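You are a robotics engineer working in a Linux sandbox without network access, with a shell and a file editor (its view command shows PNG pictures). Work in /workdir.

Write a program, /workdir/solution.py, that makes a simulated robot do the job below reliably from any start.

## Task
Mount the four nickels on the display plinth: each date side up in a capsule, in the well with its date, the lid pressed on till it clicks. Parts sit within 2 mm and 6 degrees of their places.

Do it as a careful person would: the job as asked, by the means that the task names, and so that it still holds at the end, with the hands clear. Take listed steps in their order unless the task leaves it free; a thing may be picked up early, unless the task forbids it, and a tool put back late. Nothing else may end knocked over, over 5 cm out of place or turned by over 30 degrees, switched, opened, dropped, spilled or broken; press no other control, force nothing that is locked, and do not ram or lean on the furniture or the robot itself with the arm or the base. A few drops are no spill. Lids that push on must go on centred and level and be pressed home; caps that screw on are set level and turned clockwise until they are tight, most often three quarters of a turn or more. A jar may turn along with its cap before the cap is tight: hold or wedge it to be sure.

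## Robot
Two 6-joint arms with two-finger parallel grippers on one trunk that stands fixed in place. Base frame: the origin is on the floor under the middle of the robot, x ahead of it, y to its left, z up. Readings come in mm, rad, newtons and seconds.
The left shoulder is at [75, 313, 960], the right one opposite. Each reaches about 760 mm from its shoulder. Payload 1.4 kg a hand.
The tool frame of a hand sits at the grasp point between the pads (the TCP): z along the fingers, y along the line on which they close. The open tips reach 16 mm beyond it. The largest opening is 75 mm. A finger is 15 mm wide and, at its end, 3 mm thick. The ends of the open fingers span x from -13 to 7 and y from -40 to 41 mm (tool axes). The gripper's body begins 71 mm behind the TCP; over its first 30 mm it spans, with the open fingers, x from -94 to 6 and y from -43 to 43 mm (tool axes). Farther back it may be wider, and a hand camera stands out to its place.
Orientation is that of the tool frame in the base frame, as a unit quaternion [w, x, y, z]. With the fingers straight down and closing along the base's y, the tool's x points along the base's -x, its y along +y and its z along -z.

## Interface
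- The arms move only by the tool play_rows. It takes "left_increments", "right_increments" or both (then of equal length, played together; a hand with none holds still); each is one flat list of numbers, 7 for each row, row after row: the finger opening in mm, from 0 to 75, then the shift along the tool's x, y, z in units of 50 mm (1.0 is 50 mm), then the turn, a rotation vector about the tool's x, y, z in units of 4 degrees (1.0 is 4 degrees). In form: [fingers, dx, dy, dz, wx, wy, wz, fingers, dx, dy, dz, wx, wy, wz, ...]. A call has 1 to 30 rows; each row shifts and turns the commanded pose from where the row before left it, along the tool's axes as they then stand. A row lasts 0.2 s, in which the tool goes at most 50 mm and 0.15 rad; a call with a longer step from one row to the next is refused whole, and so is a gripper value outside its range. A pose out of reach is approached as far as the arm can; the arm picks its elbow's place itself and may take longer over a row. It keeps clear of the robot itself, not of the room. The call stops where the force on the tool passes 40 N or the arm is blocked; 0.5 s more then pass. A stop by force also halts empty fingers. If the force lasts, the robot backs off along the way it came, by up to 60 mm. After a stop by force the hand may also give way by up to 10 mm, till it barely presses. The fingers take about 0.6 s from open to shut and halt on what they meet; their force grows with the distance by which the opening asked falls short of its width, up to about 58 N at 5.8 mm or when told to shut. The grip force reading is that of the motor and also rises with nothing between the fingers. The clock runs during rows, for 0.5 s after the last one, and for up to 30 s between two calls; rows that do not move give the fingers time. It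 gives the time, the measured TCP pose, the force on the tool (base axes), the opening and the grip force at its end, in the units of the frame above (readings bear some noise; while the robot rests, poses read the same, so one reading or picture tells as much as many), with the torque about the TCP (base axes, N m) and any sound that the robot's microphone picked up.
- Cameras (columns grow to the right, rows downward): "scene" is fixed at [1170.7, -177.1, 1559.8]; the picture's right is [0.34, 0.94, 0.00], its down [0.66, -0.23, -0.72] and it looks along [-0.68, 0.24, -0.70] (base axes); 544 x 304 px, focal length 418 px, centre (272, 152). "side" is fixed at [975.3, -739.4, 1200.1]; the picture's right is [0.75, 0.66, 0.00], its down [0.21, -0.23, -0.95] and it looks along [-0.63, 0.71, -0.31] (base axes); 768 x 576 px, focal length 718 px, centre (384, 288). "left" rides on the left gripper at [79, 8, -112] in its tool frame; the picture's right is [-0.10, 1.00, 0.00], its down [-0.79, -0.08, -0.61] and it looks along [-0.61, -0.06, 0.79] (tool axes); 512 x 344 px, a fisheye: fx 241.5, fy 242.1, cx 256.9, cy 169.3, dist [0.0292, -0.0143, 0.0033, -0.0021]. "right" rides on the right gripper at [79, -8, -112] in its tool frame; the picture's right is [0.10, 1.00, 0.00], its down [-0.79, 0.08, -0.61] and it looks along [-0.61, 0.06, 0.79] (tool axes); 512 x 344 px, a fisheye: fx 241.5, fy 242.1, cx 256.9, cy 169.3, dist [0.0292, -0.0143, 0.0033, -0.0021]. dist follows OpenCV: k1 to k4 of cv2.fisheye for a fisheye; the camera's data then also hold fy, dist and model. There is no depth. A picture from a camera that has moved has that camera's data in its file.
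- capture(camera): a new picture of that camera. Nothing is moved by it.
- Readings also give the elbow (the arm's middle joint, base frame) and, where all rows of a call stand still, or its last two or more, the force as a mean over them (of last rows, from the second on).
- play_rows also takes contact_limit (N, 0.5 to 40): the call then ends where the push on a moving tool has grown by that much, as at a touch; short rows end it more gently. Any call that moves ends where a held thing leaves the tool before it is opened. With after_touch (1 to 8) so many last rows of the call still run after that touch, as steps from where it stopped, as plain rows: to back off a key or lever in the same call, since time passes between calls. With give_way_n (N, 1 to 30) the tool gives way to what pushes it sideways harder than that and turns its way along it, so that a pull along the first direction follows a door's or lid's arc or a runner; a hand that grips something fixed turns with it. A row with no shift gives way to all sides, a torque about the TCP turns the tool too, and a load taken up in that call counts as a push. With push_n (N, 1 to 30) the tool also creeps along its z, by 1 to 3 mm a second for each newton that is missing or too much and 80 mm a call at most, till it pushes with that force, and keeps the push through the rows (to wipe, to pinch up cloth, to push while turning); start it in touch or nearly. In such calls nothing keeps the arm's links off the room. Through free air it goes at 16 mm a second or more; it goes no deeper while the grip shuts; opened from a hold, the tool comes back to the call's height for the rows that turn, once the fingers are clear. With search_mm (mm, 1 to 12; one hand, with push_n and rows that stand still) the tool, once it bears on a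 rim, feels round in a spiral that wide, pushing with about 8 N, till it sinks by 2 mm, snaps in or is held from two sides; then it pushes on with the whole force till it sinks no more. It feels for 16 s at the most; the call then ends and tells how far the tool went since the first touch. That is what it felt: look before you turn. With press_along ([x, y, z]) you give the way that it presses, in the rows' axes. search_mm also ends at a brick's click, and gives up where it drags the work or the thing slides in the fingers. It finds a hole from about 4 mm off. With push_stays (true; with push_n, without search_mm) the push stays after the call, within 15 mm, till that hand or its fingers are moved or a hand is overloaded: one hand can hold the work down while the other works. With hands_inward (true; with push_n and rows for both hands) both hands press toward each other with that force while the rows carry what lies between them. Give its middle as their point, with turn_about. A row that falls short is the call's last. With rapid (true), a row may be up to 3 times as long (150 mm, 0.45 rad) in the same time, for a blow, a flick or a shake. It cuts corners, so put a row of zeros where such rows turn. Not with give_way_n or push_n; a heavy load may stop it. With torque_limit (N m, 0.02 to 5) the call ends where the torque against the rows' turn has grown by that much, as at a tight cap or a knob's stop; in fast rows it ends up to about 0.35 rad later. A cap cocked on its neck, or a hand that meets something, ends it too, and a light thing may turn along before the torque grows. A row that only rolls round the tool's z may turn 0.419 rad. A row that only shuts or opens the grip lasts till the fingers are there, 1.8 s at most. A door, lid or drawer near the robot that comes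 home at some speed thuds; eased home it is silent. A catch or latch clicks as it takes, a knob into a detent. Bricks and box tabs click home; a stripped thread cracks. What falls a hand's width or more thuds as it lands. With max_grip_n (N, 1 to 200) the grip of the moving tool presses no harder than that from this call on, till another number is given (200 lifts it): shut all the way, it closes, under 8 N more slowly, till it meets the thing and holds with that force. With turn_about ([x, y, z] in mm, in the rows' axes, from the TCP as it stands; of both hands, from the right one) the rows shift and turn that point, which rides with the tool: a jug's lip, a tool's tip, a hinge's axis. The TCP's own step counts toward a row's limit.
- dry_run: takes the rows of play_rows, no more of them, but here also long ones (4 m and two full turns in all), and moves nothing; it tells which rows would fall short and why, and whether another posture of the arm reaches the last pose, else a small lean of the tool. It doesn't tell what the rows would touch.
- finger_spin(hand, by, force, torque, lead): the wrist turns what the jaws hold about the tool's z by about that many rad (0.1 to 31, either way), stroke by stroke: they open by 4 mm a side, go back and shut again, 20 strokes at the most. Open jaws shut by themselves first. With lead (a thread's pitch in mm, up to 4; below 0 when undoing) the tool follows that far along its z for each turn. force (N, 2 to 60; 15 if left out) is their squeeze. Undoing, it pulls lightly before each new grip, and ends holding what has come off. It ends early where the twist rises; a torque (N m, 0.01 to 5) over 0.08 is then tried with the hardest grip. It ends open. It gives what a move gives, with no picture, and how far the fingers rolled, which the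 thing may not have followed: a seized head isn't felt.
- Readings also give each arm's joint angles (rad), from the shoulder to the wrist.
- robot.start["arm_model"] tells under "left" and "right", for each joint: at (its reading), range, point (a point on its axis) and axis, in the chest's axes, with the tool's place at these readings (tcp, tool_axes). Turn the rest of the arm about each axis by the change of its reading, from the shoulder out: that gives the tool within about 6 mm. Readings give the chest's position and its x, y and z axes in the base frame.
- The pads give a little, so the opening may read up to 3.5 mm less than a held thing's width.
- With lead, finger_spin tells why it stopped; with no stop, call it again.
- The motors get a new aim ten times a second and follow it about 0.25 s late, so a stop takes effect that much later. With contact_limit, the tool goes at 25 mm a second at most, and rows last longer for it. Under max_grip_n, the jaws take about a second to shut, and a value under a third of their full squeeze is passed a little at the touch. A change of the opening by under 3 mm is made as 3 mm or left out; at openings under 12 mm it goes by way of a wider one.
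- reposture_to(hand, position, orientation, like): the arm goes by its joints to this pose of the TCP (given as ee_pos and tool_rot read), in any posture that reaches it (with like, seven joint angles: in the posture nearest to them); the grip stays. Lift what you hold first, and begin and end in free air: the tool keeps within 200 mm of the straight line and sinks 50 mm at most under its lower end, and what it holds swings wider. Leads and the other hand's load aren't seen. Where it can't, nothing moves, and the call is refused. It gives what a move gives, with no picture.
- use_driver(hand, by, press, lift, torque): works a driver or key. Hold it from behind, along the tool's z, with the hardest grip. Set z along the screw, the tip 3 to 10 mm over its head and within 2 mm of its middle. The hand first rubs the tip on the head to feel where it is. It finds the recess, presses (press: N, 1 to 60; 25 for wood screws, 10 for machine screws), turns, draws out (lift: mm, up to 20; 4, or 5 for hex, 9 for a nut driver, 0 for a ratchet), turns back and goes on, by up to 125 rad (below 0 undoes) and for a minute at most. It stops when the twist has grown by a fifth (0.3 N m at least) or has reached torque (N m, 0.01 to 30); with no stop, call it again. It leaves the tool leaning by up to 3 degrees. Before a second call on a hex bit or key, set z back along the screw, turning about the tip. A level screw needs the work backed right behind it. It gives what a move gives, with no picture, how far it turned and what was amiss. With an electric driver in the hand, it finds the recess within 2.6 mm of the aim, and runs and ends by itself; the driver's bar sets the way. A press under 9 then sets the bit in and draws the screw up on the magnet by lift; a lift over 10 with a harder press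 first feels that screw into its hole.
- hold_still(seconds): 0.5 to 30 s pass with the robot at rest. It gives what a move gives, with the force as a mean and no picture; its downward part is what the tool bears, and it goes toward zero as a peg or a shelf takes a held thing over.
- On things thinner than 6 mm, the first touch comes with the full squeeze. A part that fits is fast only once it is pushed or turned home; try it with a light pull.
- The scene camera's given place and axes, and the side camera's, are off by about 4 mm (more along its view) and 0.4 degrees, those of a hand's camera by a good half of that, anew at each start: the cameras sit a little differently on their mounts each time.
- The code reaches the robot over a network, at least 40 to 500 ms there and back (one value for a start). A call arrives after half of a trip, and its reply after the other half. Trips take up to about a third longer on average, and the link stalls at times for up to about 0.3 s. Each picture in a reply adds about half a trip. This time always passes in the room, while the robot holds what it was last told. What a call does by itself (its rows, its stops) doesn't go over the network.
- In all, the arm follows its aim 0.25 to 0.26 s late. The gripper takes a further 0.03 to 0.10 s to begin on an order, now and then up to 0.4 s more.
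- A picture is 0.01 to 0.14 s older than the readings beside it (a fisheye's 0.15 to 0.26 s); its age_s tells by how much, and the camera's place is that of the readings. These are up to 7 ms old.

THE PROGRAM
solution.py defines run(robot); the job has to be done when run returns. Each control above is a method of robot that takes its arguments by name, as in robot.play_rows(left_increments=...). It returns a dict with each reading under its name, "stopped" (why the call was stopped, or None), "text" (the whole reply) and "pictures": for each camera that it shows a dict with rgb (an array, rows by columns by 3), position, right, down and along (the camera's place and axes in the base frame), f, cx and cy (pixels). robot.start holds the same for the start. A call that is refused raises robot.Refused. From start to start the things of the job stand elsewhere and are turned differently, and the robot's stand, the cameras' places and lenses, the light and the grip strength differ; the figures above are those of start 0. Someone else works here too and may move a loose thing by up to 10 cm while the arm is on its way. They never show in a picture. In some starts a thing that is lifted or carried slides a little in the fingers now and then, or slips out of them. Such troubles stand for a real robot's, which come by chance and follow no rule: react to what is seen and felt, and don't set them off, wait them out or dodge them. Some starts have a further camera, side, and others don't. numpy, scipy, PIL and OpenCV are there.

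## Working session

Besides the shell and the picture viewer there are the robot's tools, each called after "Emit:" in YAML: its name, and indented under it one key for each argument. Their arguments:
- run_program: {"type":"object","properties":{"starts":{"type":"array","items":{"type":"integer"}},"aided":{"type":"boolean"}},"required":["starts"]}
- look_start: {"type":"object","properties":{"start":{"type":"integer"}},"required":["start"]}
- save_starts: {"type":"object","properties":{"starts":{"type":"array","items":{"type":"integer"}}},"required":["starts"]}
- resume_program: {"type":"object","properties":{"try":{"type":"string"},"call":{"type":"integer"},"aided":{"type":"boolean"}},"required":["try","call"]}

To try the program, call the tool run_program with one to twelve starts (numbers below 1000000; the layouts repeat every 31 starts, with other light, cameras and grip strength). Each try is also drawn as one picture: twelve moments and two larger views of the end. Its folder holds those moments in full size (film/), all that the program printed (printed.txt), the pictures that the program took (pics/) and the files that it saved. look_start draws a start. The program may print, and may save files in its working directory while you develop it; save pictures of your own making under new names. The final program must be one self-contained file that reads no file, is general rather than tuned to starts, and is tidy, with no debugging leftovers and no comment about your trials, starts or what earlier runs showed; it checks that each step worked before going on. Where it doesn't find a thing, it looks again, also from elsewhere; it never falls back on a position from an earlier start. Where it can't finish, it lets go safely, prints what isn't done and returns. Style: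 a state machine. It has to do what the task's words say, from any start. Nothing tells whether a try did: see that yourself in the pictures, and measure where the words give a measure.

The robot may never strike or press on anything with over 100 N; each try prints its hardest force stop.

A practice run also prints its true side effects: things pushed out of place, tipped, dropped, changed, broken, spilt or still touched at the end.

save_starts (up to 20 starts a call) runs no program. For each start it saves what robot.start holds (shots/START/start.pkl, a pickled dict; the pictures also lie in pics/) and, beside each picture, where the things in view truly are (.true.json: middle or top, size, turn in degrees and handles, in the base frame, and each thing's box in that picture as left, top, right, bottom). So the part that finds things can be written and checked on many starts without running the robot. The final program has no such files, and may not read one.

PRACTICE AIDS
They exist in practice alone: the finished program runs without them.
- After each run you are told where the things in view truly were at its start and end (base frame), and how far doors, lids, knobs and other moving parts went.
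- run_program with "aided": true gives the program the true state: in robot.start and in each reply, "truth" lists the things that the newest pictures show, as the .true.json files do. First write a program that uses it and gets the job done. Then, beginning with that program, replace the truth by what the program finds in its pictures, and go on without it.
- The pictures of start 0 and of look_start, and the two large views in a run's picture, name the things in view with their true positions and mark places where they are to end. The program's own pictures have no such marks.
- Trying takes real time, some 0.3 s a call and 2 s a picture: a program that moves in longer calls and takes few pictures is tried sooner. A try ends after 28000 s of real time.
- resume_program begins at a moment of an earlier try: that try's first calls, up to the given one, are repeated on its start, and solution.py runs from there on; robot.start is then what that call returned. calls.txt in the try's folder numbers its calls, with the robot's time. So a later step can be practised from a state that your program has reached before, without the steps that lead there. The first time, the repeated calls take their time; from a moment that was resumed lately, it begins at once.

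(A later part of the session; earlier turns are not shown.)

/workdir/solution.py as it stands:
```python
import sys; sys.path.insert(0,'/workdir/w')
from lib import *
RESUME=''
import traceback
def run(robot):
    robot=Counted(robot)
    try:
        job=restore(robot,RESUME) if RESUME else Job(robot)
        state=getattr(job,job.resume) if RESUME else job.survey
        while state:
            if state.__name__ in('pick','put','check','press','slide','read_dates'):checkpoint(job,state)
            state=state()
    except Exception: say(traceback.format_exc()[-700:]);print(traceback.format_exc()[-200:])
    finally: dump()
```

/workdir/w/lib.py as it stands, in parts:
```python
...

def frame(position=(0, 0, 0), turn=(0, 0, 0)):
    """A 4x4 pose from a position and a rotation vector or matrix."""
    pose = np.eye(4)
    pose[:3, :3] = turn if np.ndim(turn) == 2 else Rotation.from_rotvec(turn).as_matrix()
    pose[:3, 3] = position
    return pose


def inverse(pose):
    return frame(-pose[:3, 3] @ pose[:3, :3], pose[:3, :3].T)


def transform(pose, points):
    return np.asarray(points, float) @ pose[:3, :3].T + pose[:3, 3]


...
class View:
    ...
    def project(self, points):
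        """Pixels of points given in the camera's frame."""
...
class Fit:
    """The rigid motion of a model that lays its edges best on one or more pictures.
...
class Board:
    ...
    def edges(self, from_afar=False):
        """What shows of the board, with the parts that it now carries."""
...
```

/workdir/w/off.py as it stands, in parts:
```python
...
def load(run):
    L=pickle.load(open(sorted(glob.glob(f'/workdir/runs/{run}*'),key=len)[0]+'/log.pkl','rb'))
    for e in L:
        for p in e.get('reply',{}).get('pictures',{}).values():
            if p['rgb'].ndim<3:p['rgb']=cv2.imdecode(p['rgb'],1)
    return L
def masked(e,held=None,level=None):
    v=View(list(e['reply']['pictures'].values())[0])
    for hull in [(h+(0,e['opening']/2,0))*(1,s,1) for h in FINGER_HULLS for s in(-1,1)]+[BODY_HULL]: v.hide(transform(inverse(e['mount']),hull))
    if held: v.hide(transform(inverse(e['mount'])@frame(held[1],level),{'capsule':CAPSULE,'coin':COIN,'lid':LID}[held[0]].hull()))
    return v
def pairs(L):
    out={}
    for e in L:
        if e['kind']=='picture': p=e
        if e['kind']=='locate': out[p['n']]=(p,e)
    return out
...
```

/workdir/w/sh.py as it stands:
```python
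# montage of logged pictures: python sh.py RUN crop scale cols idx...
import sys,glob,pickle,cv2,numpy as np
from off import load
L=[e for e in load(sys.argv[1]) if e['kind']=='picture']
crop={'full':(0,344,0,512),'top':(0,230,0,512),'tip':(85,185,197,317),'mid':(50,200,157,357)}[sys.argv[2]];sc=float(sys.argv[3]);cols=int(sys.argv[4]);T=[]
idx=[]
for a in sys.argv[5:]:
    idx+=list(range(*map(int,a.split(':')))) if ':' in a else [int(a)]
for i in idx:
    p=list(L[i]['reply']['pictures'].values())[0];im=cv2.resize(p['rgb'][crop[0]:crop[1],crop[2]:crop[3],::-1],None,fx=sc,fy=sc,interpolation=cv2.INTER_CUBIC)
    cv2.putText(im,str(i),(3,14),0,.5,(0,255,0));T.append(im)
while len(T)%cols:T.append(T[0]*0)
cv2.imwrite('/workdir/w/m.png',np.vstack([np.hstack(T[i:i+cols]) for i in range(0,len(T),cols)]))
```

View /workdir/w/m.png

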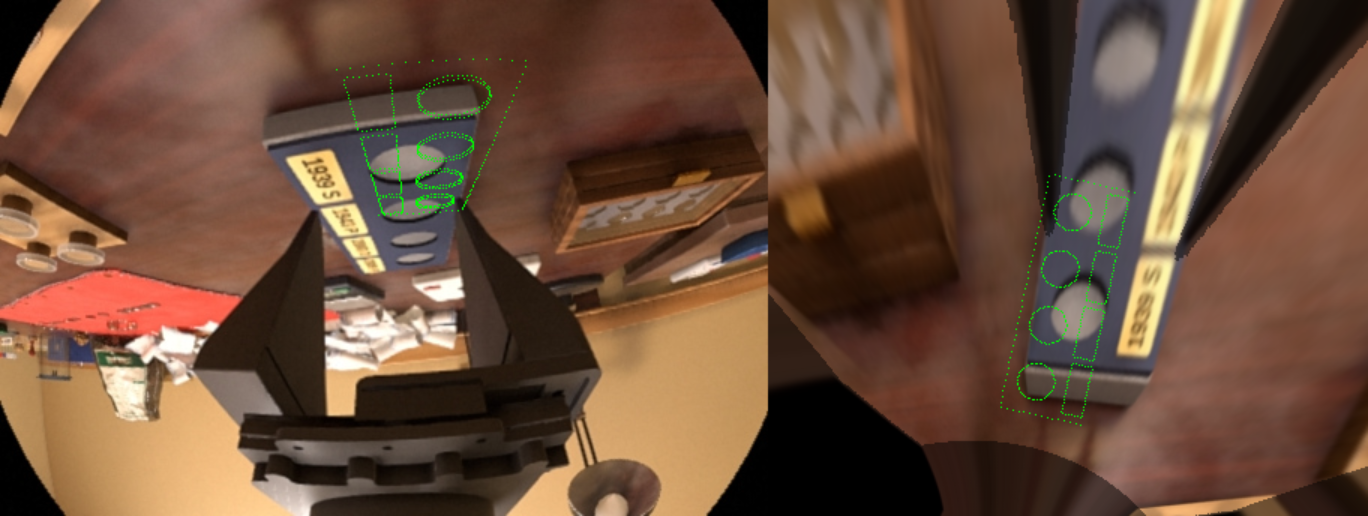

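```bash
cd /workdir/w; cat > q1.py <<'E'
from off import *
from scipy.optimize import least_squares
L=load('020');p,e=pairs(L)[12];v=masked(p);P=Board('plinth');P.pose=e['pose']
tip=np.array([6.3,0,15.3]);cam=e['tool']@e['mount']
px=np.array([(407,162),(410,208),(414,239),(417,258),(267,141),(475,113)])/1.5-.3;X=np.array([(-75,12,18),(-25,12,18),(25,12,18),(75,12,18),(-103,-38,18),(-103,38,18)])
t=transform(e['tool'],tip)
C=lambda x:frame(t+x[:3],x[3:])@frame(-t)@cam
r=least_squares(lambda x:(v.project(transform(inverse(C(x))@P.pose,X))-px).ravel(),np.zeros(6),x_scale=[1,1,1,.01,.01,.01]);print(r.x[:3],np.degrees(r.x[3:]),r.fun)
f=Fit([(v,P.edges(),inverse(C(r.x))@P.pose)],[8,8,8,.03,.03,.05],(5,3,2,2));print(f.count,f.share,f.state)
print(t,e['q'],[ (x['hand'],x['bias'].round(3)) for x in L if x['kind']=='picture'][7:11]);print(p['reply']['pictures']['left']['position'],cam[:3,3],p['reply']['pictures']['left'].get('age_s'))
E
python q1.py; grep -a "locate\|calib" ../runs/020_start2/out.txt; grep -a locate ../runs/018_start0/out.txt | head -2
```

```text
[  2.72  22.52 -26.24] [ 3.28  6.69 -1.55] [-0.4  -0.74  0.89  0.37  0.16 -0.44 -0.57  0.34 -0.07  0.16 -0.02  0.33]
402 0.9178082191780822 [-0.6  -0.9   2.21 -0.04  0.02 -0.    0.18  0.02 -0.24  0.07  0.  ]
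[604.91 -52.52 821.79] [0.63 1.22 0.6  0.61 1.84 0.32] [('right', array([-0.01,  0.  , -0.01, -0.01, -0.01, -0.01])), ('right', array([-0.01, -0.  , -0.  , -0.02, -0.01, -0.01])), ('right', array([-0.01,  0.  ,  0.  , -0.03, -0.02, -0.04])), ('right', array([-0.01,  0.01,  0.  , -0.03, -0.03, -0.04]))]
[467.6 -13.4 863.1] [471.79 -16.49 866.46] 0.164
  calibrate 0.59 [ 2.72  1.48 -1.15] -0.07
  calibrate 0.9 [ 1.8   0.38 -3.32] -0.16
  locate coin 178 0.96 [-0.01  0.1  -2.72] [-0.59 -0.65  0.18] [-0.02 -0.09  0.    0.  ]
  locate coin 226 0.97 [-0.62  0.34 -0.19] [-1.13  0.16 -0.37] [-0.  -0.1  0.   0. ]
  locate plinth 414 1.0 [1.1  2.78 0.84] [-0.98  0.27 -1.49] [ 0.27  0.05 -0.15  0.07]
  locate plinth 450 1.0 [-0.29  0.31  1.19] [-0.16  0.05 -0.01] [ 0.34  0.06 -0.17  0.06]
  locate plinth 455 1.0 [ 0.17 -0.59 -0.29] [-0.05  0.   -0.04] [ 0.37  0.08 -0.15  0.08]
  locate plinth 82 0.22 [-4.96  1.93 -2.91] [ 1.33 -2.73  0.34] [ 0.07  0.02  0.11 -0.01]
  locate plinth 82 0.22 [-4.96  1.93 -2.91] [ 1.33 -2.73  0.34] [ 0.07  0.02  0.11 -0.01]
  locate plinth 424 0.93 [-9.21  7.36  5.68] [-3.6  -0.19  0.07] [ 0.18 -0.12 -0.29  0.15]
  locate plinth 373 0.87 [ 0.89  0.76 -0.18] [0.07 0.03 0.29] [ 0.14 -0.16 -0.27  0.12]
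```

```bash
cd /workdir/w; python sh.py 020 full 0.75 4 0 2 3 5; cp m.png a.png; python sh.py 018 full 0.75 4 0 2 3 5; python -c "
import cv2,numpy as np;cv2.imwrite('m.png',np.vstack([cv2.imread('a.png'),cv2.imread('m.png')]))"
```

```text
(no output)
```

View /workdir/w/m.png

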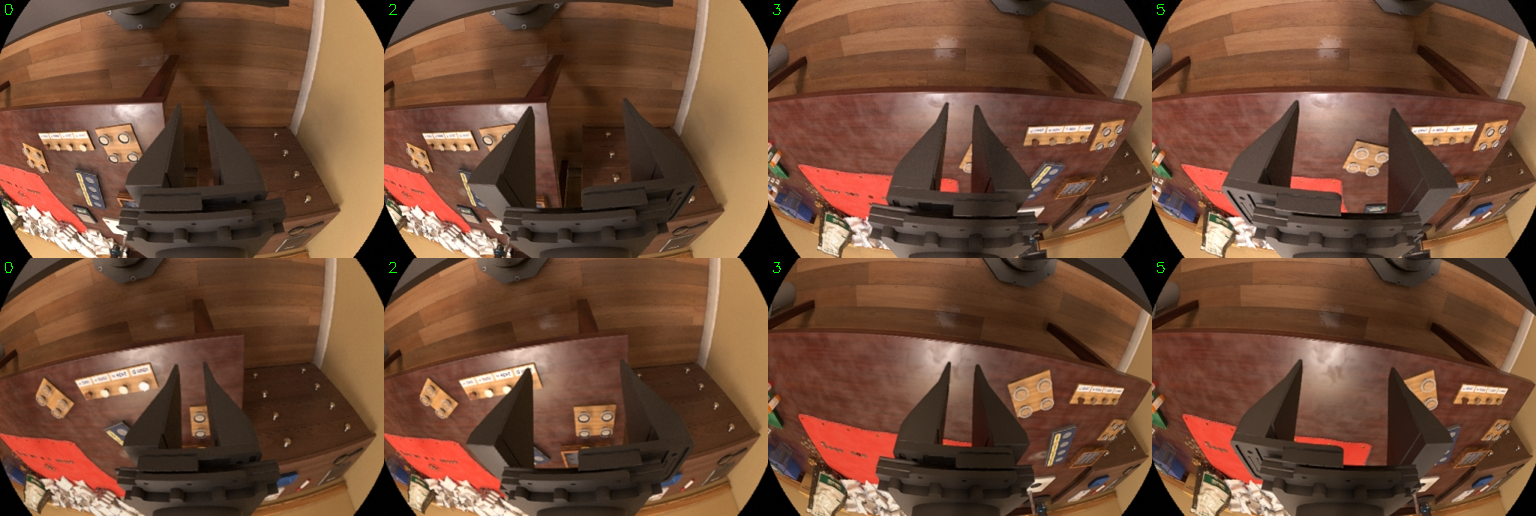

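```bash
cd /workdir; ls; ls src w; wc -l src/*.py; cat w/mk.sh w/build.sh w/drv.py; cat src/a_geom.py src/b_vision.py
```

```text
pics
runs
shots
solution.py
src
start0
w
src:
a_geom.py
b_vision.py
c_things.py
d_chain.py
e_arm.py
f_world.py
g_plan.py
h_job.py
y_dev.py

w:
__pycache__
a.png
ba.py
build.sh
cal.pkl
cal.py
cal2.py
cal3.py
cal4.py
common.py
drv.py
e.sh
exp.py
feas.py
fing.py
g_job_old.py
head.py
kin.py
l0.png
l1.png
lay.py
lays.pkl
lays.py
lib.py
m.png
m1.py
m2.py
m3.py
mask.py
mk.sh
o.sh
off.py
p1.py
p2.py
p3.py
p4.py
plans.pkl
plot.py
q1.py
reach.py
s1.py
sh.py
short.py
t1.py
t2.py
t3.py
t4.py
t5.py
t6.py
t7.py
t8.py
t9.py
v0.py
v1.py
   56 src/a_geom.py
  162 src/b_vision.py
   80 src/c_things.py
   52 src/d_chain.py
  223 src/e_arm.py
   86 src/f_world.py
   76 src/g_plan.py
  355 src/h_job.py
   96 src/y_dev.py
 1186 total
# dev build: sh w/mk.sh [checkpoint path]
cd /workdir; sh w/build.sh; (echo "import sys; sys.path.insert(0,'/workdir/w')"; echo "from lib import *"; echo "RESUME='$1'"; cat w/drv.py) > solution.py
cd /workdir/src; cat [a-y]_*.py > /workdir/w/lib.py
import traceback
def run(robot):
    robot=Counted(robot)
    try:
        job=restore(robot,RESUME) if RESUME else Job(robot)
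        state=getattr(job,job.resume) if RESUME else job.survey
        while state:
            if state.__name__ in('pick','put','check','press','slide','read_dates'):checkpoint(job,state)
            state=state()
    except Exception: say(traceback.format_exc()[-700:]);print(traceback.format_exc()[-200:])
    finally: dump()
"""Mount four nickels on the display plinth: capsule, coin and lid for each dated well."""
import itertools

import cv2
import numpy as np
from scipy import fft, ndimage
from scipy.spatial.transform import Rotation

# ------------------------------------------------------------------ geometry (mm, rad)

UP = np.array([0.0, 0.0, 1.0])
TABLE_HEIGHT = 760.0


def frame(position=(0, 0, 0), turn=(0, 0, 0)):
    """A 4x4 pose from a position and a rotation vector or matrix."""
    pose = np.eye(4)
    pose[:3, :3] = turn if np.ndim(turn) == 2 else Rotation.from_rotvec(turn).as_matrix()
    pose[:3, 3] = position
    return pose


def inverse(pose):
    return frame(-pose[:3, 3] @ pose[:3, :3], pose[:3, :3].T)


def transform(pose, points):
    return np.asarray(points, float) @ pose[:3, :3].T + pose[:3, 3]


def turn_of(pose):
    return Rotation.from_matrix(pose[:3, :3]).as_rotvec()


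def difference(goal, pose):
    """Shift and turn, in the outer frame, that take pose to goal."""
    return np.r_[goal[:3, 3] - pose[:3, 3], turn_of(goal @ inverse(pose))]


def heading(vector):
    return np.arctan2(vector[1], vector[0])


def wrap(angle):
    return (angle + np.pi) % (2 * np.pi) - np.pi


def length(vector):
    return float(np.linalg.norm(vector))
def level(x, y, yaw):
    """A pose on the table."""
    return frame((x, y, TABLE_HEIGHT), yaw * UP)


def flat(pose):
    return np.array([pose[0, 3], pose[1, 3], heading(pose[:, 0])])


# ------------------------------------------------------------------ vision
# An edge model is an array with one row for each point of an outline: place (3), tangent (3, counter-
# clockwise from above), colour weights (3, higher inside; all zero: any step), side (+1: seen only where the outline faces
# the camera, -1: only where it faces away) and group (outlines that share one blur allowance).

GROUPS = 5


def outline(points, tangents, contrast, group, side=0):
    return np.c_[points, tangents, np.tile([*contrast, side, group], (len(points), 1))]


def polyline(corners, contrast, group, spacing=2.5, inset=1.5):
    parts = []
    for start, end in zip(np.array(corners[:-1], float), np.array(corners[1:], float)):
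        span = length(end - start)
        along = np.linspace(inset, span - inset, max(2, int(span / spacing)))
        tangent = (end - start) / span
        parts.append(outline(start + along[:, None] * tangent, np.tile(tangent, (len(along), 1)), contrast, group))
    return np.vstack(parts)


def rectangle(centre, width, depth, contrast, group):
    signs = [(1, 1), (-1, 1), (-1, -1), (1, -1), (1, 1)]
    return polyline([np.add(centre, (a * width / 2, b * depth / 2, 0)) for a, b in signs], contrast, group)


def circle(centre, radius, contrast, group, side=0, count=48):
    angle = np.arange(count) * 2 * np.pi / count
    outward = np.c_[np.cos(angle), np.sin(angle), np.zeros(count)]
    return outline(centre + radius * outward, np.cross(UP, outward), contrast, group, side)


class View:
    """A picture with its lens, its given pose and a mask of the pixels that show nothing of use."""

    def __init__(self, picture):
        self.lens = picture
        self.pose = frame(picture["position"], Rotation.from_matrix(
            np.array([picture["right"], picture["down"], picture["along"]]).T).as_matrix())
        self.rgb = cv2.GaussianBlur(picture["rgb"].astype(np.float32), (0, 0), 0.7)
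        self.hidden = cv2.dilate((cv2.blur(self.rgb.max(2), (5, 5)) < 4).astype(np.uint8), np.ones((9, 9)))

    def project(self, points):
        """Pixels of points given in the camera's frame."""
        lens = self.lens
        if "dist" in lens:
            radius = np.hypot(points[..., 0], points[..., 1]) + 1e-9
            angle = np.minimum(np.arctan2(radius, points[..., 2]), 1.4)
            scale = angle * np.polyval([*lens["dist"][::-1], 1], angle ** 2) / radius
        else:
            scale = 1 / np.maximum(points[..., 2], 1.0)
        focal = np.array([lens["f"], lens.get("fy", lens["f"])])
        return points[..., :2] * scale[..., None] * focal + [lens["cx"] - 0.5, lens["cy"] - 0.5]

    def sample(self, pixels):
        return cv2.remap(self.rgb, pixels.astype(np.float32), None, cv2.INTER_LINEAR, borderMode=cv2.BORDER_REPLICATE)

    def shows(self, pixels):
        rows, columns = self.hidden.shape
        inside = (pixels > 3).all(-1) & (pixels < [columns - 4, rows - 4]).all(-1)
        index = np.where(inside[..., None], pixels, 0).round().astype(int)
        return inside & (self.hidden[index[..., 1], index[..., 0]] == 0)

    def hide(self, points, margin=3):
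        """Masks the hull of points given in the camera's frame."""
        hull = cv2.convexHull(self.project(points).round().astype(np.int32))
        cv2.fillConvexPoly(self.hidden, hull, 1)
        cv2.polylines(self.hidden, [hull], True, 1, 2 * margin)

    def find_edges(self, model, to_camera, reach):
        """Looks across each model edge, up to reach pixels away, for the step in colour that it makes."""
        place, tangent, contrast = model[:, :3], model[:, 3:6], model[:, 6:9]
        pixels = self.project(transform(to_camera, place))
        along = self.project(transform(to_camera, place + 0.1 * tangent)) - pixels
        outward = along[:, ::-1] * [-1, 1] / (np.linalg.norm(along, axis=1)[:, None] + 1e-9)
        facing = ((inverse(to_camera)[:3, 3] - place) * np.cross(tangent, UP)).sum(1)
        visible = self.shows(pixels) & (facing * model[:, 9] >= 0)
        offsets = np.arange(-reach - 1, reach + 1.01, 0.5)
        profile = self.sample(pixels[:, None] + offsets[:, None] * outward[:, None])
        step = profile[:, :-2] - profile[:, 2:]
        step = np.where(contrast.any(1)[:, None], (step * contrast[:, None]).sum(2), np.sqrt((step ** 2).mean(2)))
        before, middle, after, offsets = step[:, :-2], step[:, 1:-1], step[:, 2:], offsets[2:-2]
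        merit = np.where((middle >= before) & (middle > after), middle, 0) * np.exp(-0.5 * (offsets / reach) ** 2)
        best = np.arange(len(model)), merit.argmax(1)
        bend = np.minimum(before[best] - 2 * middle[best] + after[best], -1e-6)
        offset = offsets[best[1]] + np.clip(0.25 * (before[best] - after[best]) / bend, -0.5, 0.5)
        strength = np.where(visible & (merit[best] > 2.5), np.minimum(middle[best] / 15, 1), 0)
        return pixels + offset[:, None] * outward, outward, strength, visible


class Fit:
    """The rigid motion of a model that lays its edges best on one or more pictures.

    shots holds (view, model, model-to-camera pose); spread is how far the model may be off (three shifts,
    three turns about pivot); reaches are the widths in pixels of the successive edge searches.
    """

    def __init__(self, shots, spread, reaches, pivot=(0, 0, 0)):
        self.pivot, self.spread = np.array(pivot, float), np.array(spread, float)
        state = np.zeros(6 + GROUPS)
        for reach in reaches:
            found = [view.find_edges(model, pose @ self.motion_of(state), reach) for view, model, pose in shots]
            strength, visible = (np.concatenate([edges[k] for edges in found]) for k in (2, 3))
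            prior = 1 / np.r_[self.spread, np.full(GROUPS, 0.4 / reach)] ** 2
            misses = self.misses(shots, found, state)
            slope = np.array([self.misses(shots, found, state + 1e-4 * unit) - misses
                              for unit in np.eye(len(state))]).T / 1e-4
            for _ in range(5):
                weight = strength / (1 + (misses / max(0.35, 0.2 * reach)) ** 2)
                change = -np.linalg.solve(slope.T @ (slope * weight[:, None]) + np.diag(prior),
                                          slope.T @ (weight * misses) + prior * state)
                state, misses = state + change, misses + slope @ change
        self.state, self.motion = state, self.motion_of(state)
        self.agreeing = (np.abs(misses) < 0.7) & (strength > 0)
        self.count = int(self.agreeing.sum())
        self.share = self.count / max(1, visible.sum())
        self.found, self.residual = found, misses  # DEV

    def motion_of(self, state):
        return frame(self.pivot + state[:3], state[3:6]) @ frame(-self.pivot)

    def misses(self, shots, found, state):
        motion = self.motion_of(state)
        return np.concatenate([
            ((view.project(transform(pose @ motion, model[:, :3])) - edges[0]) * edges[1]).sum(1)
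            + state[6 + model[:, 10].astype(int)] for (view, model, pose), edges in zip(shots, found)])


def search(view, camera, model, centre, span, yaws, cell):
    """The score and the best level pose of a model within span of centre; an edge that fails to show counts against."""
    size = fft.next_fast_len(int(2 * (span + np.abs(model[:, :2]).max() + 20) / cell))
    axis = (np.arange(2 * size) - size) * cell / 2
    x, y = np.meshgrid(axis, axis, indexing="ij")
    layers = []
    for group in np.unique(model[:, 10]):
        edges = model[model[:, 10] == group]
        ground = np.stack([x, y, np.full_like(x, edges[:, 2].mean())], -1) + centre
        pixels = view.project(transform(inverse(camera), ground))
        shade = cv2.GaussianBlur(view.sample(pixels) @ edges[0, 6:9].astype(np.float32), (0, 0), 1.6)[::2, ::2]
        fall_x, fall_y = np.gradient(-shade)
        shown = view.shows(pixels[::2, ::2])
        fall = (fall_x + 1j * fall_y) * shown
        layers.append((fft.fft2((fall / (np.abs(fall) + 6)).astype(np.complex64)), edges, 1))
    layers.append((fft.fft2(shown.astype(np.complex64)), model, 0))
    allowed = np.hypot(x, y)[::2, ::2] <= span
    best = (-np.inf, None)
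    for yaw in yaws:
        total = 0
        for spectrum, edges, directed in layers:
            place = (edges[:, 0] + 1j * edges[:, 1]) * np.exp(1j * yaw) / cell
            kernel = np.zeros((size, size), np.complex64)
            np.add.at(kernel, (place.real.round().astype(int), place.imag.round().astype(int)),
                      (edges[:, 4] - 1j * edges[:, 3]) * np.exp(1j * yaw) if directed else -0.2)
            total = total + spectrum * np.conj(fft.fft2(kernel))
        score = np.where(allowed, fft.ifft2(total).real, -len(model)) / len(model)
        i, j = np.unravel_index(score.argmax(), score.shape)
        if score[i, j] > best[0]:
            best = (float(score[i, j]), frame(np.add(centre, (axis[2 * i], axis[2 * j], 0)), yaw * UP))
    return best
```

```bash
cd /workdir; cat src/c_things.py src/d_chain.py
```

```text
# ------------------------------------------------------------------ the things of the job
# A board's frame lies under its middle on the table, x along its length. A part's place is the middle of its underside.

RED, BLUE, YELLOW, BLUISH = (1, 0, 0), (0, 0, 1), (0.7, 0.7, -1.4), (-1, -0.3, 1.3)
LIGHT, DARK, ANY = (0.33, 0.34, 0.33), (-0.33, -0.34, -0.33), (0, 0, 0)
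ROW = [np.array([x, 12.0, 0.0]) for x in (-75, -25, 25, 75)]      # wells, and the coins' pedestals
SQUARE = [np.array([x, y, 0.0]) for x in (-28, 28) for y in (-30, 30)]
PLINTH_TOP, WELL_RADIUS, WELL_DEPTH, BOARD_TOP, PEDESTAL_TOP = 18.0, 15.9, 2.1, 8.0, 19.0


class Kind:
    """Sizes of a part.

    grip is the height of the fingertips over its underside, hollow how far it sinks over a narrow support; waits and
    ends are the heights of its underside on its board and in a well, released that of the fingertips as they let it go.
    """

    def __init__(self, name, radius, height, grip, hollow, waits, released, ends, rings):
        self.name, self.radius, self.height, self.grip, self.hollow = name, radius, height, grip, hollow
        self.waits, self.released, self.ends = waits, released, ends
        self.edges = np.vstack([circle((0, 0, z), r, contrast, 2 + k) for k, (r, z, contrast) in enumerate(rings)])

    def __reduce__(self):  # DEV
        return self.name.upper()  # DEV

    def hull(self):
        return np.vstack([circle((0, 0, z), self.radius + 0.5, ANY, 0, count=16)[:, :3] for z in (0, self.height)])


CAPSULE = Kind("capsule", 15.5, 6, 1.8, 0, 17.0, 19.3, 15.5, [(10.95, 5.0, LIGHT), (14.2, 6.0, DARK)])
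COIN = Kind("coin", 10.6, 2, -1.0, 0, 19.0, 22.2, 18.0, [(10.6, 2, ANY)])
LID = Kind("lid", 17.3, 4, -0.7, 3, 19.0, 20.0, 18.5, [(17.6, 2.5, BLUE)])
BLURRED_CAPSULE = np.vstack([circle((0, 0, 4.5), 9.3, LIGHT, 2), circle((0, 0, 4.5), 16, DARK, 3)])


class Part:
    def __init__(self, kind, board, place):
        self.kind, self.board, self.place = kind, board, np.array(place, float)

    def position(self):
        return transform(self.board.pose, self.place)


class Board:
    def __init__(self, name):
        self.name, self.pose, self.parts = name, None, []
        self.size = np.array({"plinth": (210, 80), "coin": (200, 62)}.get(name, (100, 110)))
        label = {"plinth": (0, -36, PLINTH_TOP), "coin": (0, -31.7, BOARD_TOP + 0.6)}.get(name)
        self.labels = [seat + label for seat in ROW] if label else []
        self.dates = [(0.0, None)] * len(self.labels)       # the sharpest picture of each label
        for kind, seats in ((COIN, ROW), (CAPSULE, SQUARE), (LID, SQUARE)):
            if kind.name == name:
                self.parts = [Part(kind, self, seat + kind.waits * UP) for seat in seats]

    def hull(self):
        return [(x * self.size[0] / 2, y * self.size[1] / 2, z) for x in (-1, 1) for y in (-1, 1) for z in (0, 22)]

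    def parts_at(self, seat):
        return [part for part in self.parts if length((part.place - seat)[:2]) < 25]

    def edges(self, from_afar=False):
        """What shows of the board, with the parts that it now carries."""
        if self.name == "plinth":
            edges = [rectangle(label, 44, 18, RED, 0) for label in self.labels]
            top = rectangle(PLINTH_TOP * UP, 206.3, 76.2, BLUISH, 3)[::2]
            edges.append(top[top[:, 1] > -37])
            for seat in ROW:
                if not self.parts_at(seat):
                    edges.append(circle(seat + PLINTH_TOP * UP, WELL_RADIUS, RED, 1, 1))
                    edges.append(circle(seat + (PLINTH_TOP - WELL_DEPTH) * UP, WELL_RADIUS, RED, 2, -1))
            return np.vstack(edges)
        rim = rectangle(BOARD_TOP * UP, *self.size, YELLOW, 0)
        if self.name == "coin":
            labels = np.vstack([rectangle(label, 44.7, 18, BLUE, 1) for label in self.labels])
            return np.vstack([labels[labels[:, 1] > -28], rim[rim[:, 1] > -7]])
        own = [part for part in self.parts if part.kind.name == self.name]
        return np.vstack([rim] + [(BLURRED_CAPSULE if from_afar and part.kind is CAPSULE else part.kind.edges)[::2]
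                                  + np.r_[part.place, np.zeros(8)] for part in own])


# ------------------------------------------------------------------ kinematics

JOINTS = [0, 1, 3, 4, 5, 6]     # of the seven readings: base, shoulder, elbow, wrist pitch, wrist yaw, roll
STRAIGHTEST_ELBOW = 0.25


def tool_turn(yaw, tilt):
    """Tool axes with the closing line level; a positive tilt leans the fingers toward yaw, away from the camera."""
    return Rotation.from_euler("ZY", [yaw, -tilt]).as_matrix() @ np.diag([-1.0, 1.0, -1.0])


class Chain:
    def __init__(self, model, chest):
        self.zero = np.array(model["at"])[JOINTS]
        self.limits = np.array(model["range"])[JOINTS]
        self.points = transform(chest, model["point"])[JOINTS]
        axes = np.array(model["axis"])[JOINTS] @ chest[:3, :3].T
        self.axes = axes / np.linalg.norm(axes, axis=1)[:, None]
        self.tool = chest @ frame(model["tcp"], Rotation.from_matrix(np.array(model["tool_axes"]).T).as_matrix())

    def forward(self, joints, point=(0, 0, 0)):
        """Pose of a point of the tool, and its Jacobian."""
        link, axes, points = np.eye(4), [], []
        turns = Rotation.from_rotvec(self.axes * (joints - self.zero)[:, None]).as_matrix()
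        for axis, origin, turn in zip(self.axes, self.points, turns):
            axes.append(link[:3, :3] @ axis)
            points.append(transform(link, origin))
            link = link @ frame(origin - turn @ origin, turn)
        pose = link @ self.tool @ frame(point)
        return pose, np.vstack([np.cross(axes, pose[:3, 3] - points).T, np.transpose(axes)])

    def allows(self, joints, margin):
        return bool(np.all((joints > self.limits[:, 0] + margin) & (joints < self.limits[:, 1] - margin)))

    def solve(self, goal, joints, point=(0, 0, 0), roll=None):
        """Joints for a pose of a point of the tool, or None. With roll, that joint is set and the yaw left free."""
        joints, scale = np.array(joints, float), np.array([1, 1, 1, 300, 300, 300])
        for _ in range(40):
            pose, jacobian = self.forward(joints, point)
            error = difference(goal, pose)
            if roll is not None:
                error[3:] = np.cross(pose[:3, :3] @ goal[2, :3], UP)
                error[5], jacobian[5] = roll - joints[5], np.eye(6)[5]
            error, jacobian = error * scale, jacobian * scale[:, None]
            if np.abs(error).max() < 0.002:
                return joints
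            step = np.linalg.solve(jacobian.T @ jacobian + np.eye(6), jacobian.T @ error)
            joints = joints + step * min(1, 0.3 / np.abs(step).max())
            joints[2] = max(joints[2], STRAIGHTEST_ELBOW)
        return None
```

```bash
cd /workdir; cat src/e_arm.py src/f_world.py
```

```text
# ------------------------------------------------------------------ one arm

RESERVE = 12.0      # of the reach, for what the camera may yet correct
FRICTION = np.array([4.5, 14.0, 7.5, 10.5, 9.5, 10.0]) * 1e-3     # how far a joint trails its aim
DETOUR = np.array([5.0, 2.0, 6.0, 6.0, 10.0, 10.0]) * 1e-3
STIFFNESS = np.array([80.0, 80.0, 80.0, 10.0, 10.0, 10.0]) * 1e3  # N mm per rad
FINGER_BACK = np.array([(6.2, 0.5, 13.7), (6.2, 2.3, 13.7), (6.9, 7.1, -14.2), (6.1, 21.7, -47.3)])
FINGER_PAD = np.array([(-33.4, 0, -27.3), (-20.1, 0, -2.3), (-8.3, 0, 11.7)])
FINGER_HULLS = [np.vstack([FINGER_BACK[:3], FINGER_PAD[1:]]),
                np.vstack([FINGER_BACK[2:], FINGER_PAD[:2], [(6, 24, -56), (4, 22, -72), (-45, 0, -72)]])]
BODY_HULL = [(x, y, z) for x, z in ((2, -72), (-12, -58), (2, -100), (-5, -135)) for y in (-41, 41)]


class Trouble(Exception):
    """A step did not work out."""


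class Stance:
    """A way to hold the tool. Its tip is the corner of the fingers' ends that then lies lowest."""

    def __init__(self, tilt_degrees, roll):
        self.tilt, self.roll = np.radians(tilt_degrees), roll
        self.tip = np.array([np.clip(tilt_degrees, -7.0, 6.3), 0, 15.3])
        self.level = tool_turn(0, self.tilt).T

    def __reduce__(self):  # DEV
        return ([k for k, v in globals().items() if v is self] + [(Stance, (np.degrees(self.tilt), self.roll))])[0]  # DEV


UPRIGHT = Stance(0, 0.0)
OVERHEAD = Stance(-35, 2.0)     # reaches far, and the camera looks straight down on the fingertips


def finger_edges(opening):
    parts = []
    for side in (-1, 1):
        for corners in (FINGER_BACK, FINGER_PAD):
            parts.append(polyline(((corners + (0, opening / 2, 0)) * (1, side, 1))[::-side], (-1, 0, 0), 0, 1.5, 0.4))
    return np.vstack(parts)


class Arm:
    """Joint-level control. The true joints are taken to be the read ones plus a bias that the camera measures."""

    def __init__(self, robot, hand):
        self.robot, self.hand, self.reading = robot, hand, robot.start
        self.side = 1 if hand == "left" else -1
        chest = frame(self.reading["chest position"], np.transpose(self.reading["chest axes"]))
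        self.chain = Chain(robot.start["arm_model"][hand], chest)
        self.base = self.chain.points[0]
        self.bias, self.trim = np.zeros(6), np.zeros(3)
        self.held, self.held_at = None, None
        self.use(UPRIGHT)
        self.opening = 75.0
        self.aim, self.command = self.joints(), self.read_pose()
        self.mount = inverse(self.read_pose()) @ View(self.reading["pictures"][hand]).pose
        self.measure_reach()

    def read(self, name):
        return self.reading[f"{self.hand}_{name}"]

    def read_pose(self):
        w, *xyz = self.read("tool_rot")
        return frame(self.read("ee_pos"), Rotation.from_quat([*xyz, w]).as_matrix())

    def joints(self):
        """The read joints, sharpened by the tool position, which is read more finely."""
        joints = np.array(self.read("joint angles"))[JOINTS]
        pose, jacobian = self.chain.forward(joints)
        miss = self.read_pose()[:3, 3] - pose[:3, 3]
        return joints + np.linalg.lstsq(np.vstack([jacobian[:3], 200 * np.eye(6)]), np.r_[miss, np.zeros(6)])[0]

    def now(self):
        return self.joints() + self.bias

    def use(self, stance):
        self.stance, self.tip = stance, stance.tip

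    def pose(self, point=None):
        return self.chain.forward(self.now(), self.tip if point is None else point)[0]

    def camera(self):
        return self.pose((0, 0, 0)) @ self.mount

    def solve(self, position, stance, point=None):
        """True joints that put the tip, or another point of the tool, at position; None where out of reach."""
        roll = -self.side * stance.roll + self.bias[5]
        guess = [-heading(position - self.base), 0.8, 1.2, 1.0, np.pi / 2, roll]
        goal = frame(position, tool_turn(0, stance.tilt))
        joints = self.chain.solve(goal, guess, stance.tip if point is None else point, roll)
        return joints if joints is not None and self.chain.allows(joints - self.bias, 0.04) else None

    def measure_reach(self):
        """Finds how far from its base the arm can work in the overhead stance."""
        near, far = 450.0, 700.0
        for _ in range(8):
            radius = (near + far) / 2
            spot = (self.base[0] + radius, self.base[1], TABLE_HEIGHT + 15)
            near, far = (near, radius) if self.solve(np.array(spot), OVERHEAD) is None else (radius, far)
        self.reach = near - RESERVE

    def spare(self, position):
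        return self.reach - length((position - self.base)[:2])

    def toward(self, position, radius):
        """The point nearest to position within radius of the arm's base."""
        away = (position - self.base) * (1, 1, 0)
        return position - away * max(0, 1 - radius / length(away))

    def stance_for(self, position, yaw, tilt_degrees):
        """The stance that gives the tool this yaw and tilt with its tip at position; None where out of reach."""
        guess = [-heading(position - self.base), 0.8, 1.2, 1.0, np.pi / 2, 0]
        goal = frame(position, tool_turn(yaw, np.radians(tilt_degrees)))
        joints = self.chain.solve(goal, guess, Stance(tilt_degrees, 0).tip)
        if joints is None or not self.chain.allows(joints - self.bias, 0.2):
            return None
        return Stance(tilt_degrees, -self.side * (joints - self.bias)[5])

    def joints_for(self, position, point=None):
        joints = self.solve(position, self.stance, point)
        if joints is None:
            raise Trouble(f"the {self.hand} arm does not reach {position.round()}")
        return joints

    def play(self, aims, **options):
        """One row for each set of joint aims. Rows are rounded as the robot rounds them, so that no error adds up."""
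        for first in range(0, len(aims), 30):
            rows = []
            for self.aim in aims[first:first + 30]:
                step = inverse(self.command) @ self.chain.forward(self.aim)[0]
                shift, turn = step[:3, 3].round(1), np.degrees(turn_of(step)).round(2)
                self.command = self.command @ frame(shift, np.radians(turn))
                rows += [self.opening, *shift / 50, *turn / 4]
            self.reading = self.robot.play_rows(**{f"{self.hand}_increments": [float(v) for v in rows]}, **options)
            trace("play", self)  # DEV
            if self.reading["stopped"]:
                self.aim, self.command = self.joints(), self.read_pose()
                raise Trouble(self.reading["stopped"])

    def reposture(self, joints):
        pose = self.chain.forward(joints)[0]
        *xyz, w = Rotation.from_matrix(pose[:3, :3]).as_quat().tolist()
        self.reading = self.robot.reposture_to(hand=self.hand, position=pose[:3, 3].tolist(), orientation=[w, *xyz],
                                               like=np.insert(joints, 2, 0).tolist())
        self.aim, self.command = np.array(joints), pose
        trace("reposture", self)  # DEV

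    def ramp(self, aims, pace):
        """Rows from the present aim through the given ones, at most pace mm each."""
        rows, last = [], self.aim
        for aim in aims:
            gap = difference(self.chain.forward(aim)[0], self.chain.forward(last)[0])
            count = int(max(length(gap[:3]) / pace, length(gap[3:]) / 0.11, np.abs(aim - last).max() / 0.15)) + 1
            rows += list(np.linspace(last, aim, count + 1)[1:])
            last = aim
        return rows

    def move(self, *stops, pace=30, **options):
        """Goes through true joint positions, to within some millimetres."""
        self.play(self.ramp([joints - self.bias for joints in stops], pace), **options)

    def travel(self, position, height):
        """Rises to height and swings round the arm's base to above position, or as near to it as it reaches."""
        start, end = (self.toward(spot, self.reach - 10 if self.stance is OVERHEAD else np.inf) - self.base
                      for spot in (self.pose()[:3, 3], position))
        stops = []
        for share in np.linspace(0, 1, int(length((end - start)[:2]) / 60) + 2):
            radius = (1 - share) * length(start[:2]) + share * length(end[:2])
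            angle = heading(start) + share * wrap(heading(end) - heading(start))
            stops.append(self.joints_for((self.base + radius * np.array([np.cos(angle), np.sin(angle), 0])) * (1, 1, 0)
                                         + height * UP))
        self.move(*stops, pace=25)

    def rise(self, height):
        """Goes straight up to height."""
        self.move(self.joints_for(self.pose()[:3, 3] * (1, 1, 0) + height * UP), pace=12)

    def settle(self, position, point=None):
        """Comes straight down onto a place, after a small detour that makes every joint arrive from the same side.

        The last row takes back the lead over the friction, under which the arm would creep on.
        """
        way = np.array([1, -1, -1, 1, self.side, self.side])
        above, goal = (self.joints_for(position + self.trim + rise * UP, point) - self.bias - way * FRICTION for rise in (5, 0))
        detour = above + way * (2 * FRICTION + DETOUR)
        self.play(self.ramp([detour], 12) + [*np.linspace(detour, above, 4), *np.linspace(above, goal, 5)[1:],
                                             goal, goal, goal + way * FRICTION])

    def exert(self, joints, force, torque=(0, 0, 0)):
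        """The aim that holds the arm at true joints while its tip exerts a force and a torque."""
        load = self.chain.forward(joints, self.tip)[1].T @ np.r_[force, torque] / STIFFNESS
        return joints - self.bias + load + FRICTION * np.clip(load / FRICTION, -1, 1)

    def grip(self, opening, **options):
        self.opening = float(opening)
        self.play([self.aim], **options)

    def view(self):
        """A new picture from the hand's camera, with the gripper masked."""
        view = self.bare_view()
        fingers = [(hull + (0, self.read("opening") / 2, 0)) * (1, side, 1) for hull in FINGER_HULLS for side in (-1, 1)]
        for hull in fingers + [BODY_HULL]:
            view.hide(transform(inverse(self.mount), hull))
        return view

    def bare_view(self):
        reply = self.robot.capture(camera=self.hand)
        trace("picture", self, reply)  # DEV
        return View(reply["pictures"][self.hand])

    def calibrate(self):
        """Finds where the camera sits, from the outline of the fingers at three openings."""
        shots = []
        for opening in (20, 45, 75):
            self.opening = opening
            self.play([self.aim] * 3)
            shots.append((self.bare_view(), finger_edges(self.read("opening")), inverse(self.mount)))
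        fit = Fit(shots, [4, 4, 4, 1e-4, 1e-4, 1e-4], (12, 9, 6, 4, 3, 2, 2))
        self.mount = inverse(fit.motion) @ self.mount
        trace("calibrate", self, fit)  # DEV
        return fit.share > 0.5


# ------------------------------------------------------------------ keeping track of boards and parts

def find_boards(view, camera, boards, others):
    """Searches a picture for boards one after another; gives the score and the pose of each."""
    unmasked, found = view.hidden.copy(), {}
    for board in others:
        view.hide(transform(inverse(camera) @ board.pose, board.hull()), 1)
    for board in boards:
        yaws = np.radians(np.arange(0, 360, 4))
        if not board.labels and len(board.parts) == len(SQUARE):
            yaws = yaws[:45]
        found[board] = search(view, camera, board.edges(from_afar=True), (520, 0, TABLE_HEIGHT), 450, yaws, 3.5)
        view.hide(transform(inverse(camera) @ found[board][1], board.hull()), 1)
    view.hidden = unmasked
    return found


def follow(view, board, pose, span):
    """The pose of a board that a fixed camera sees within span of where it was; None if it does not show."""
    yaws = flat(pose)[2] + np.radians(np.arange(-15, 16, 2))
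    pose = search(view, view.pose, board.edges(from_afar=True), pose[:3, 3], span, yaws, 3.0)[1]
    fit = Fit([(view, board.edges(), inverse(view.pose) @ pose)], [5, 5, 1e-3, 1e-5, 1e-5, 0.05], (4, 3, 2, 2))
    say("  follow", board.name, fit.count, fit.share)  # DEV
    return level(*flat(pose @ fit.motion)) if fit.count > 100 and fit.share > 0.6 else None


def locate(arm, board, view, span=0, turn=15):
    """Fits the board in a hand's picture, and corrects the arm's bias and the board's pose to agree with it.

    With a span, the board is first searched for that far from its last pose and turned by up to turn degrees.
    """
    camera, edges, seen = arm.camera(), board.edges(), board.pose
    spread, reaches = [2, 2, 2, 0.01, 0.01, 0.01], (5, 3, 2, 2)
    if span:
        yaws = heading(seen[:, 0]) + np.radians(np.arange(-turn, turn + 1, 3))
        seen = search(view, camera, board.edges(from_afar=True), seen[:3, 3], span, yaws, 3.0)[1]
        spread, reaches = [8, 8, 8, 0.03, 0.03, 0.05], (9, 7, 5, 3, 2, 2)
    fit = Fit([(view, edges, inverse(camera) @ seen)], spread, reaches, transform(inverse(seen), arm.pose()[:3, 3]))
    trace("locate", arm, board, fit)  # DEV
    if fit.count < 50 or fit.share < 0.55:
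        return False
    tip = inverse(seen @ fit.motion) @ arm.pose()
    moved = length((seen @ fit.motion - board.pose)[:2, 3]) > 30 or abs(turn_of(inverse(seen) @ board.pose)[2]) > 0.17
    weights = np.r_[np.array([1, 1, 1, 2, 2, 2.5]) * (0.015 if span else 0.005), np.array([5, 5, 0.01]) * (20 if moved else 1)]
    for _ in range(4):
        pose, jacobian = arm.chain.forward(arm.now(), arm.tip)
        lever = np.cross(UP, pose[:3, 3] - board.pose[:3, 3])
        slope = np.c_[jacobian, -np.eye(6)[:, :2], -np.r_[lever, UP]]
        change = weights * (np.linalg.pinv(slope * weights) @ difference(board.pose @ tip, pose))
        arm.bias = arm.bias + change[:6]
        board.pose = level(*flat(board.pose) + change[6:])
    return True


def note_dates(arm, board, view):
    """Keeps a flattened picture of each label that shows wholly and larger than before."""
    grid = np.stack(np.meshgrid(np.arange(-20.5, 20.6, 0.25), np.arange(7.5, -7.6, -0.25), 0), -1)[:, :, 0]
    for k, label in enumerate(board.labels):
        pixels = view.project(transform(inverse(arm.camera()) @ board.pose, grid + label))
        scale = min(length(pixels[0, -1] - pixels[0, 0]) / 41, length(pixels[-1, 0] - pixels[0, 0]) / 15)
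        if scale > board.dates[k][0] and view.shows(pixels).all():
            board.dates[k] = (scale, view.sample(pixels).mean(2))


def sight(arm, part, view, reach=5):
    """Refines a part's place on its board; tells whether it is there."""
    to_camera = inverse(arm.camera()) @ part.board.pose @ frame(part.place)
    fit = Fit([(view, part.kind.edges, to_camera)], [3, 3, 1e-3, 1e-5, 1e-5, 1e-5], (reach, 3, 2, 2))
    trace("sight", arm, part, fit)  # DEV
    if fit.count < 14 or fit.share < 0.55:
        return False
    part.place = part.place + fit.state[:3]
    return True


def sight_held(arm, view):
    """Refines where the held part sits between the fingers; tells whether it is there."""
    to_camera = inverse(arm.mount) @ frame(arm.held_at, arm.stance.level)
    fit = Fit([(view, arm.held.kind.edges, to_camera)], [3, 0.5, 1e-3, 1e-5, 1e-5, 1e-5], (5, 3, 2, 2))
    trace("held", arm, arm.held, fit)  # DEV
    if fit.count < 12 or fit.share < 0.55:
        return False
    arm.held_at = arm.held_at + arm.stance.level @ fit.state[:3]
    return True
```

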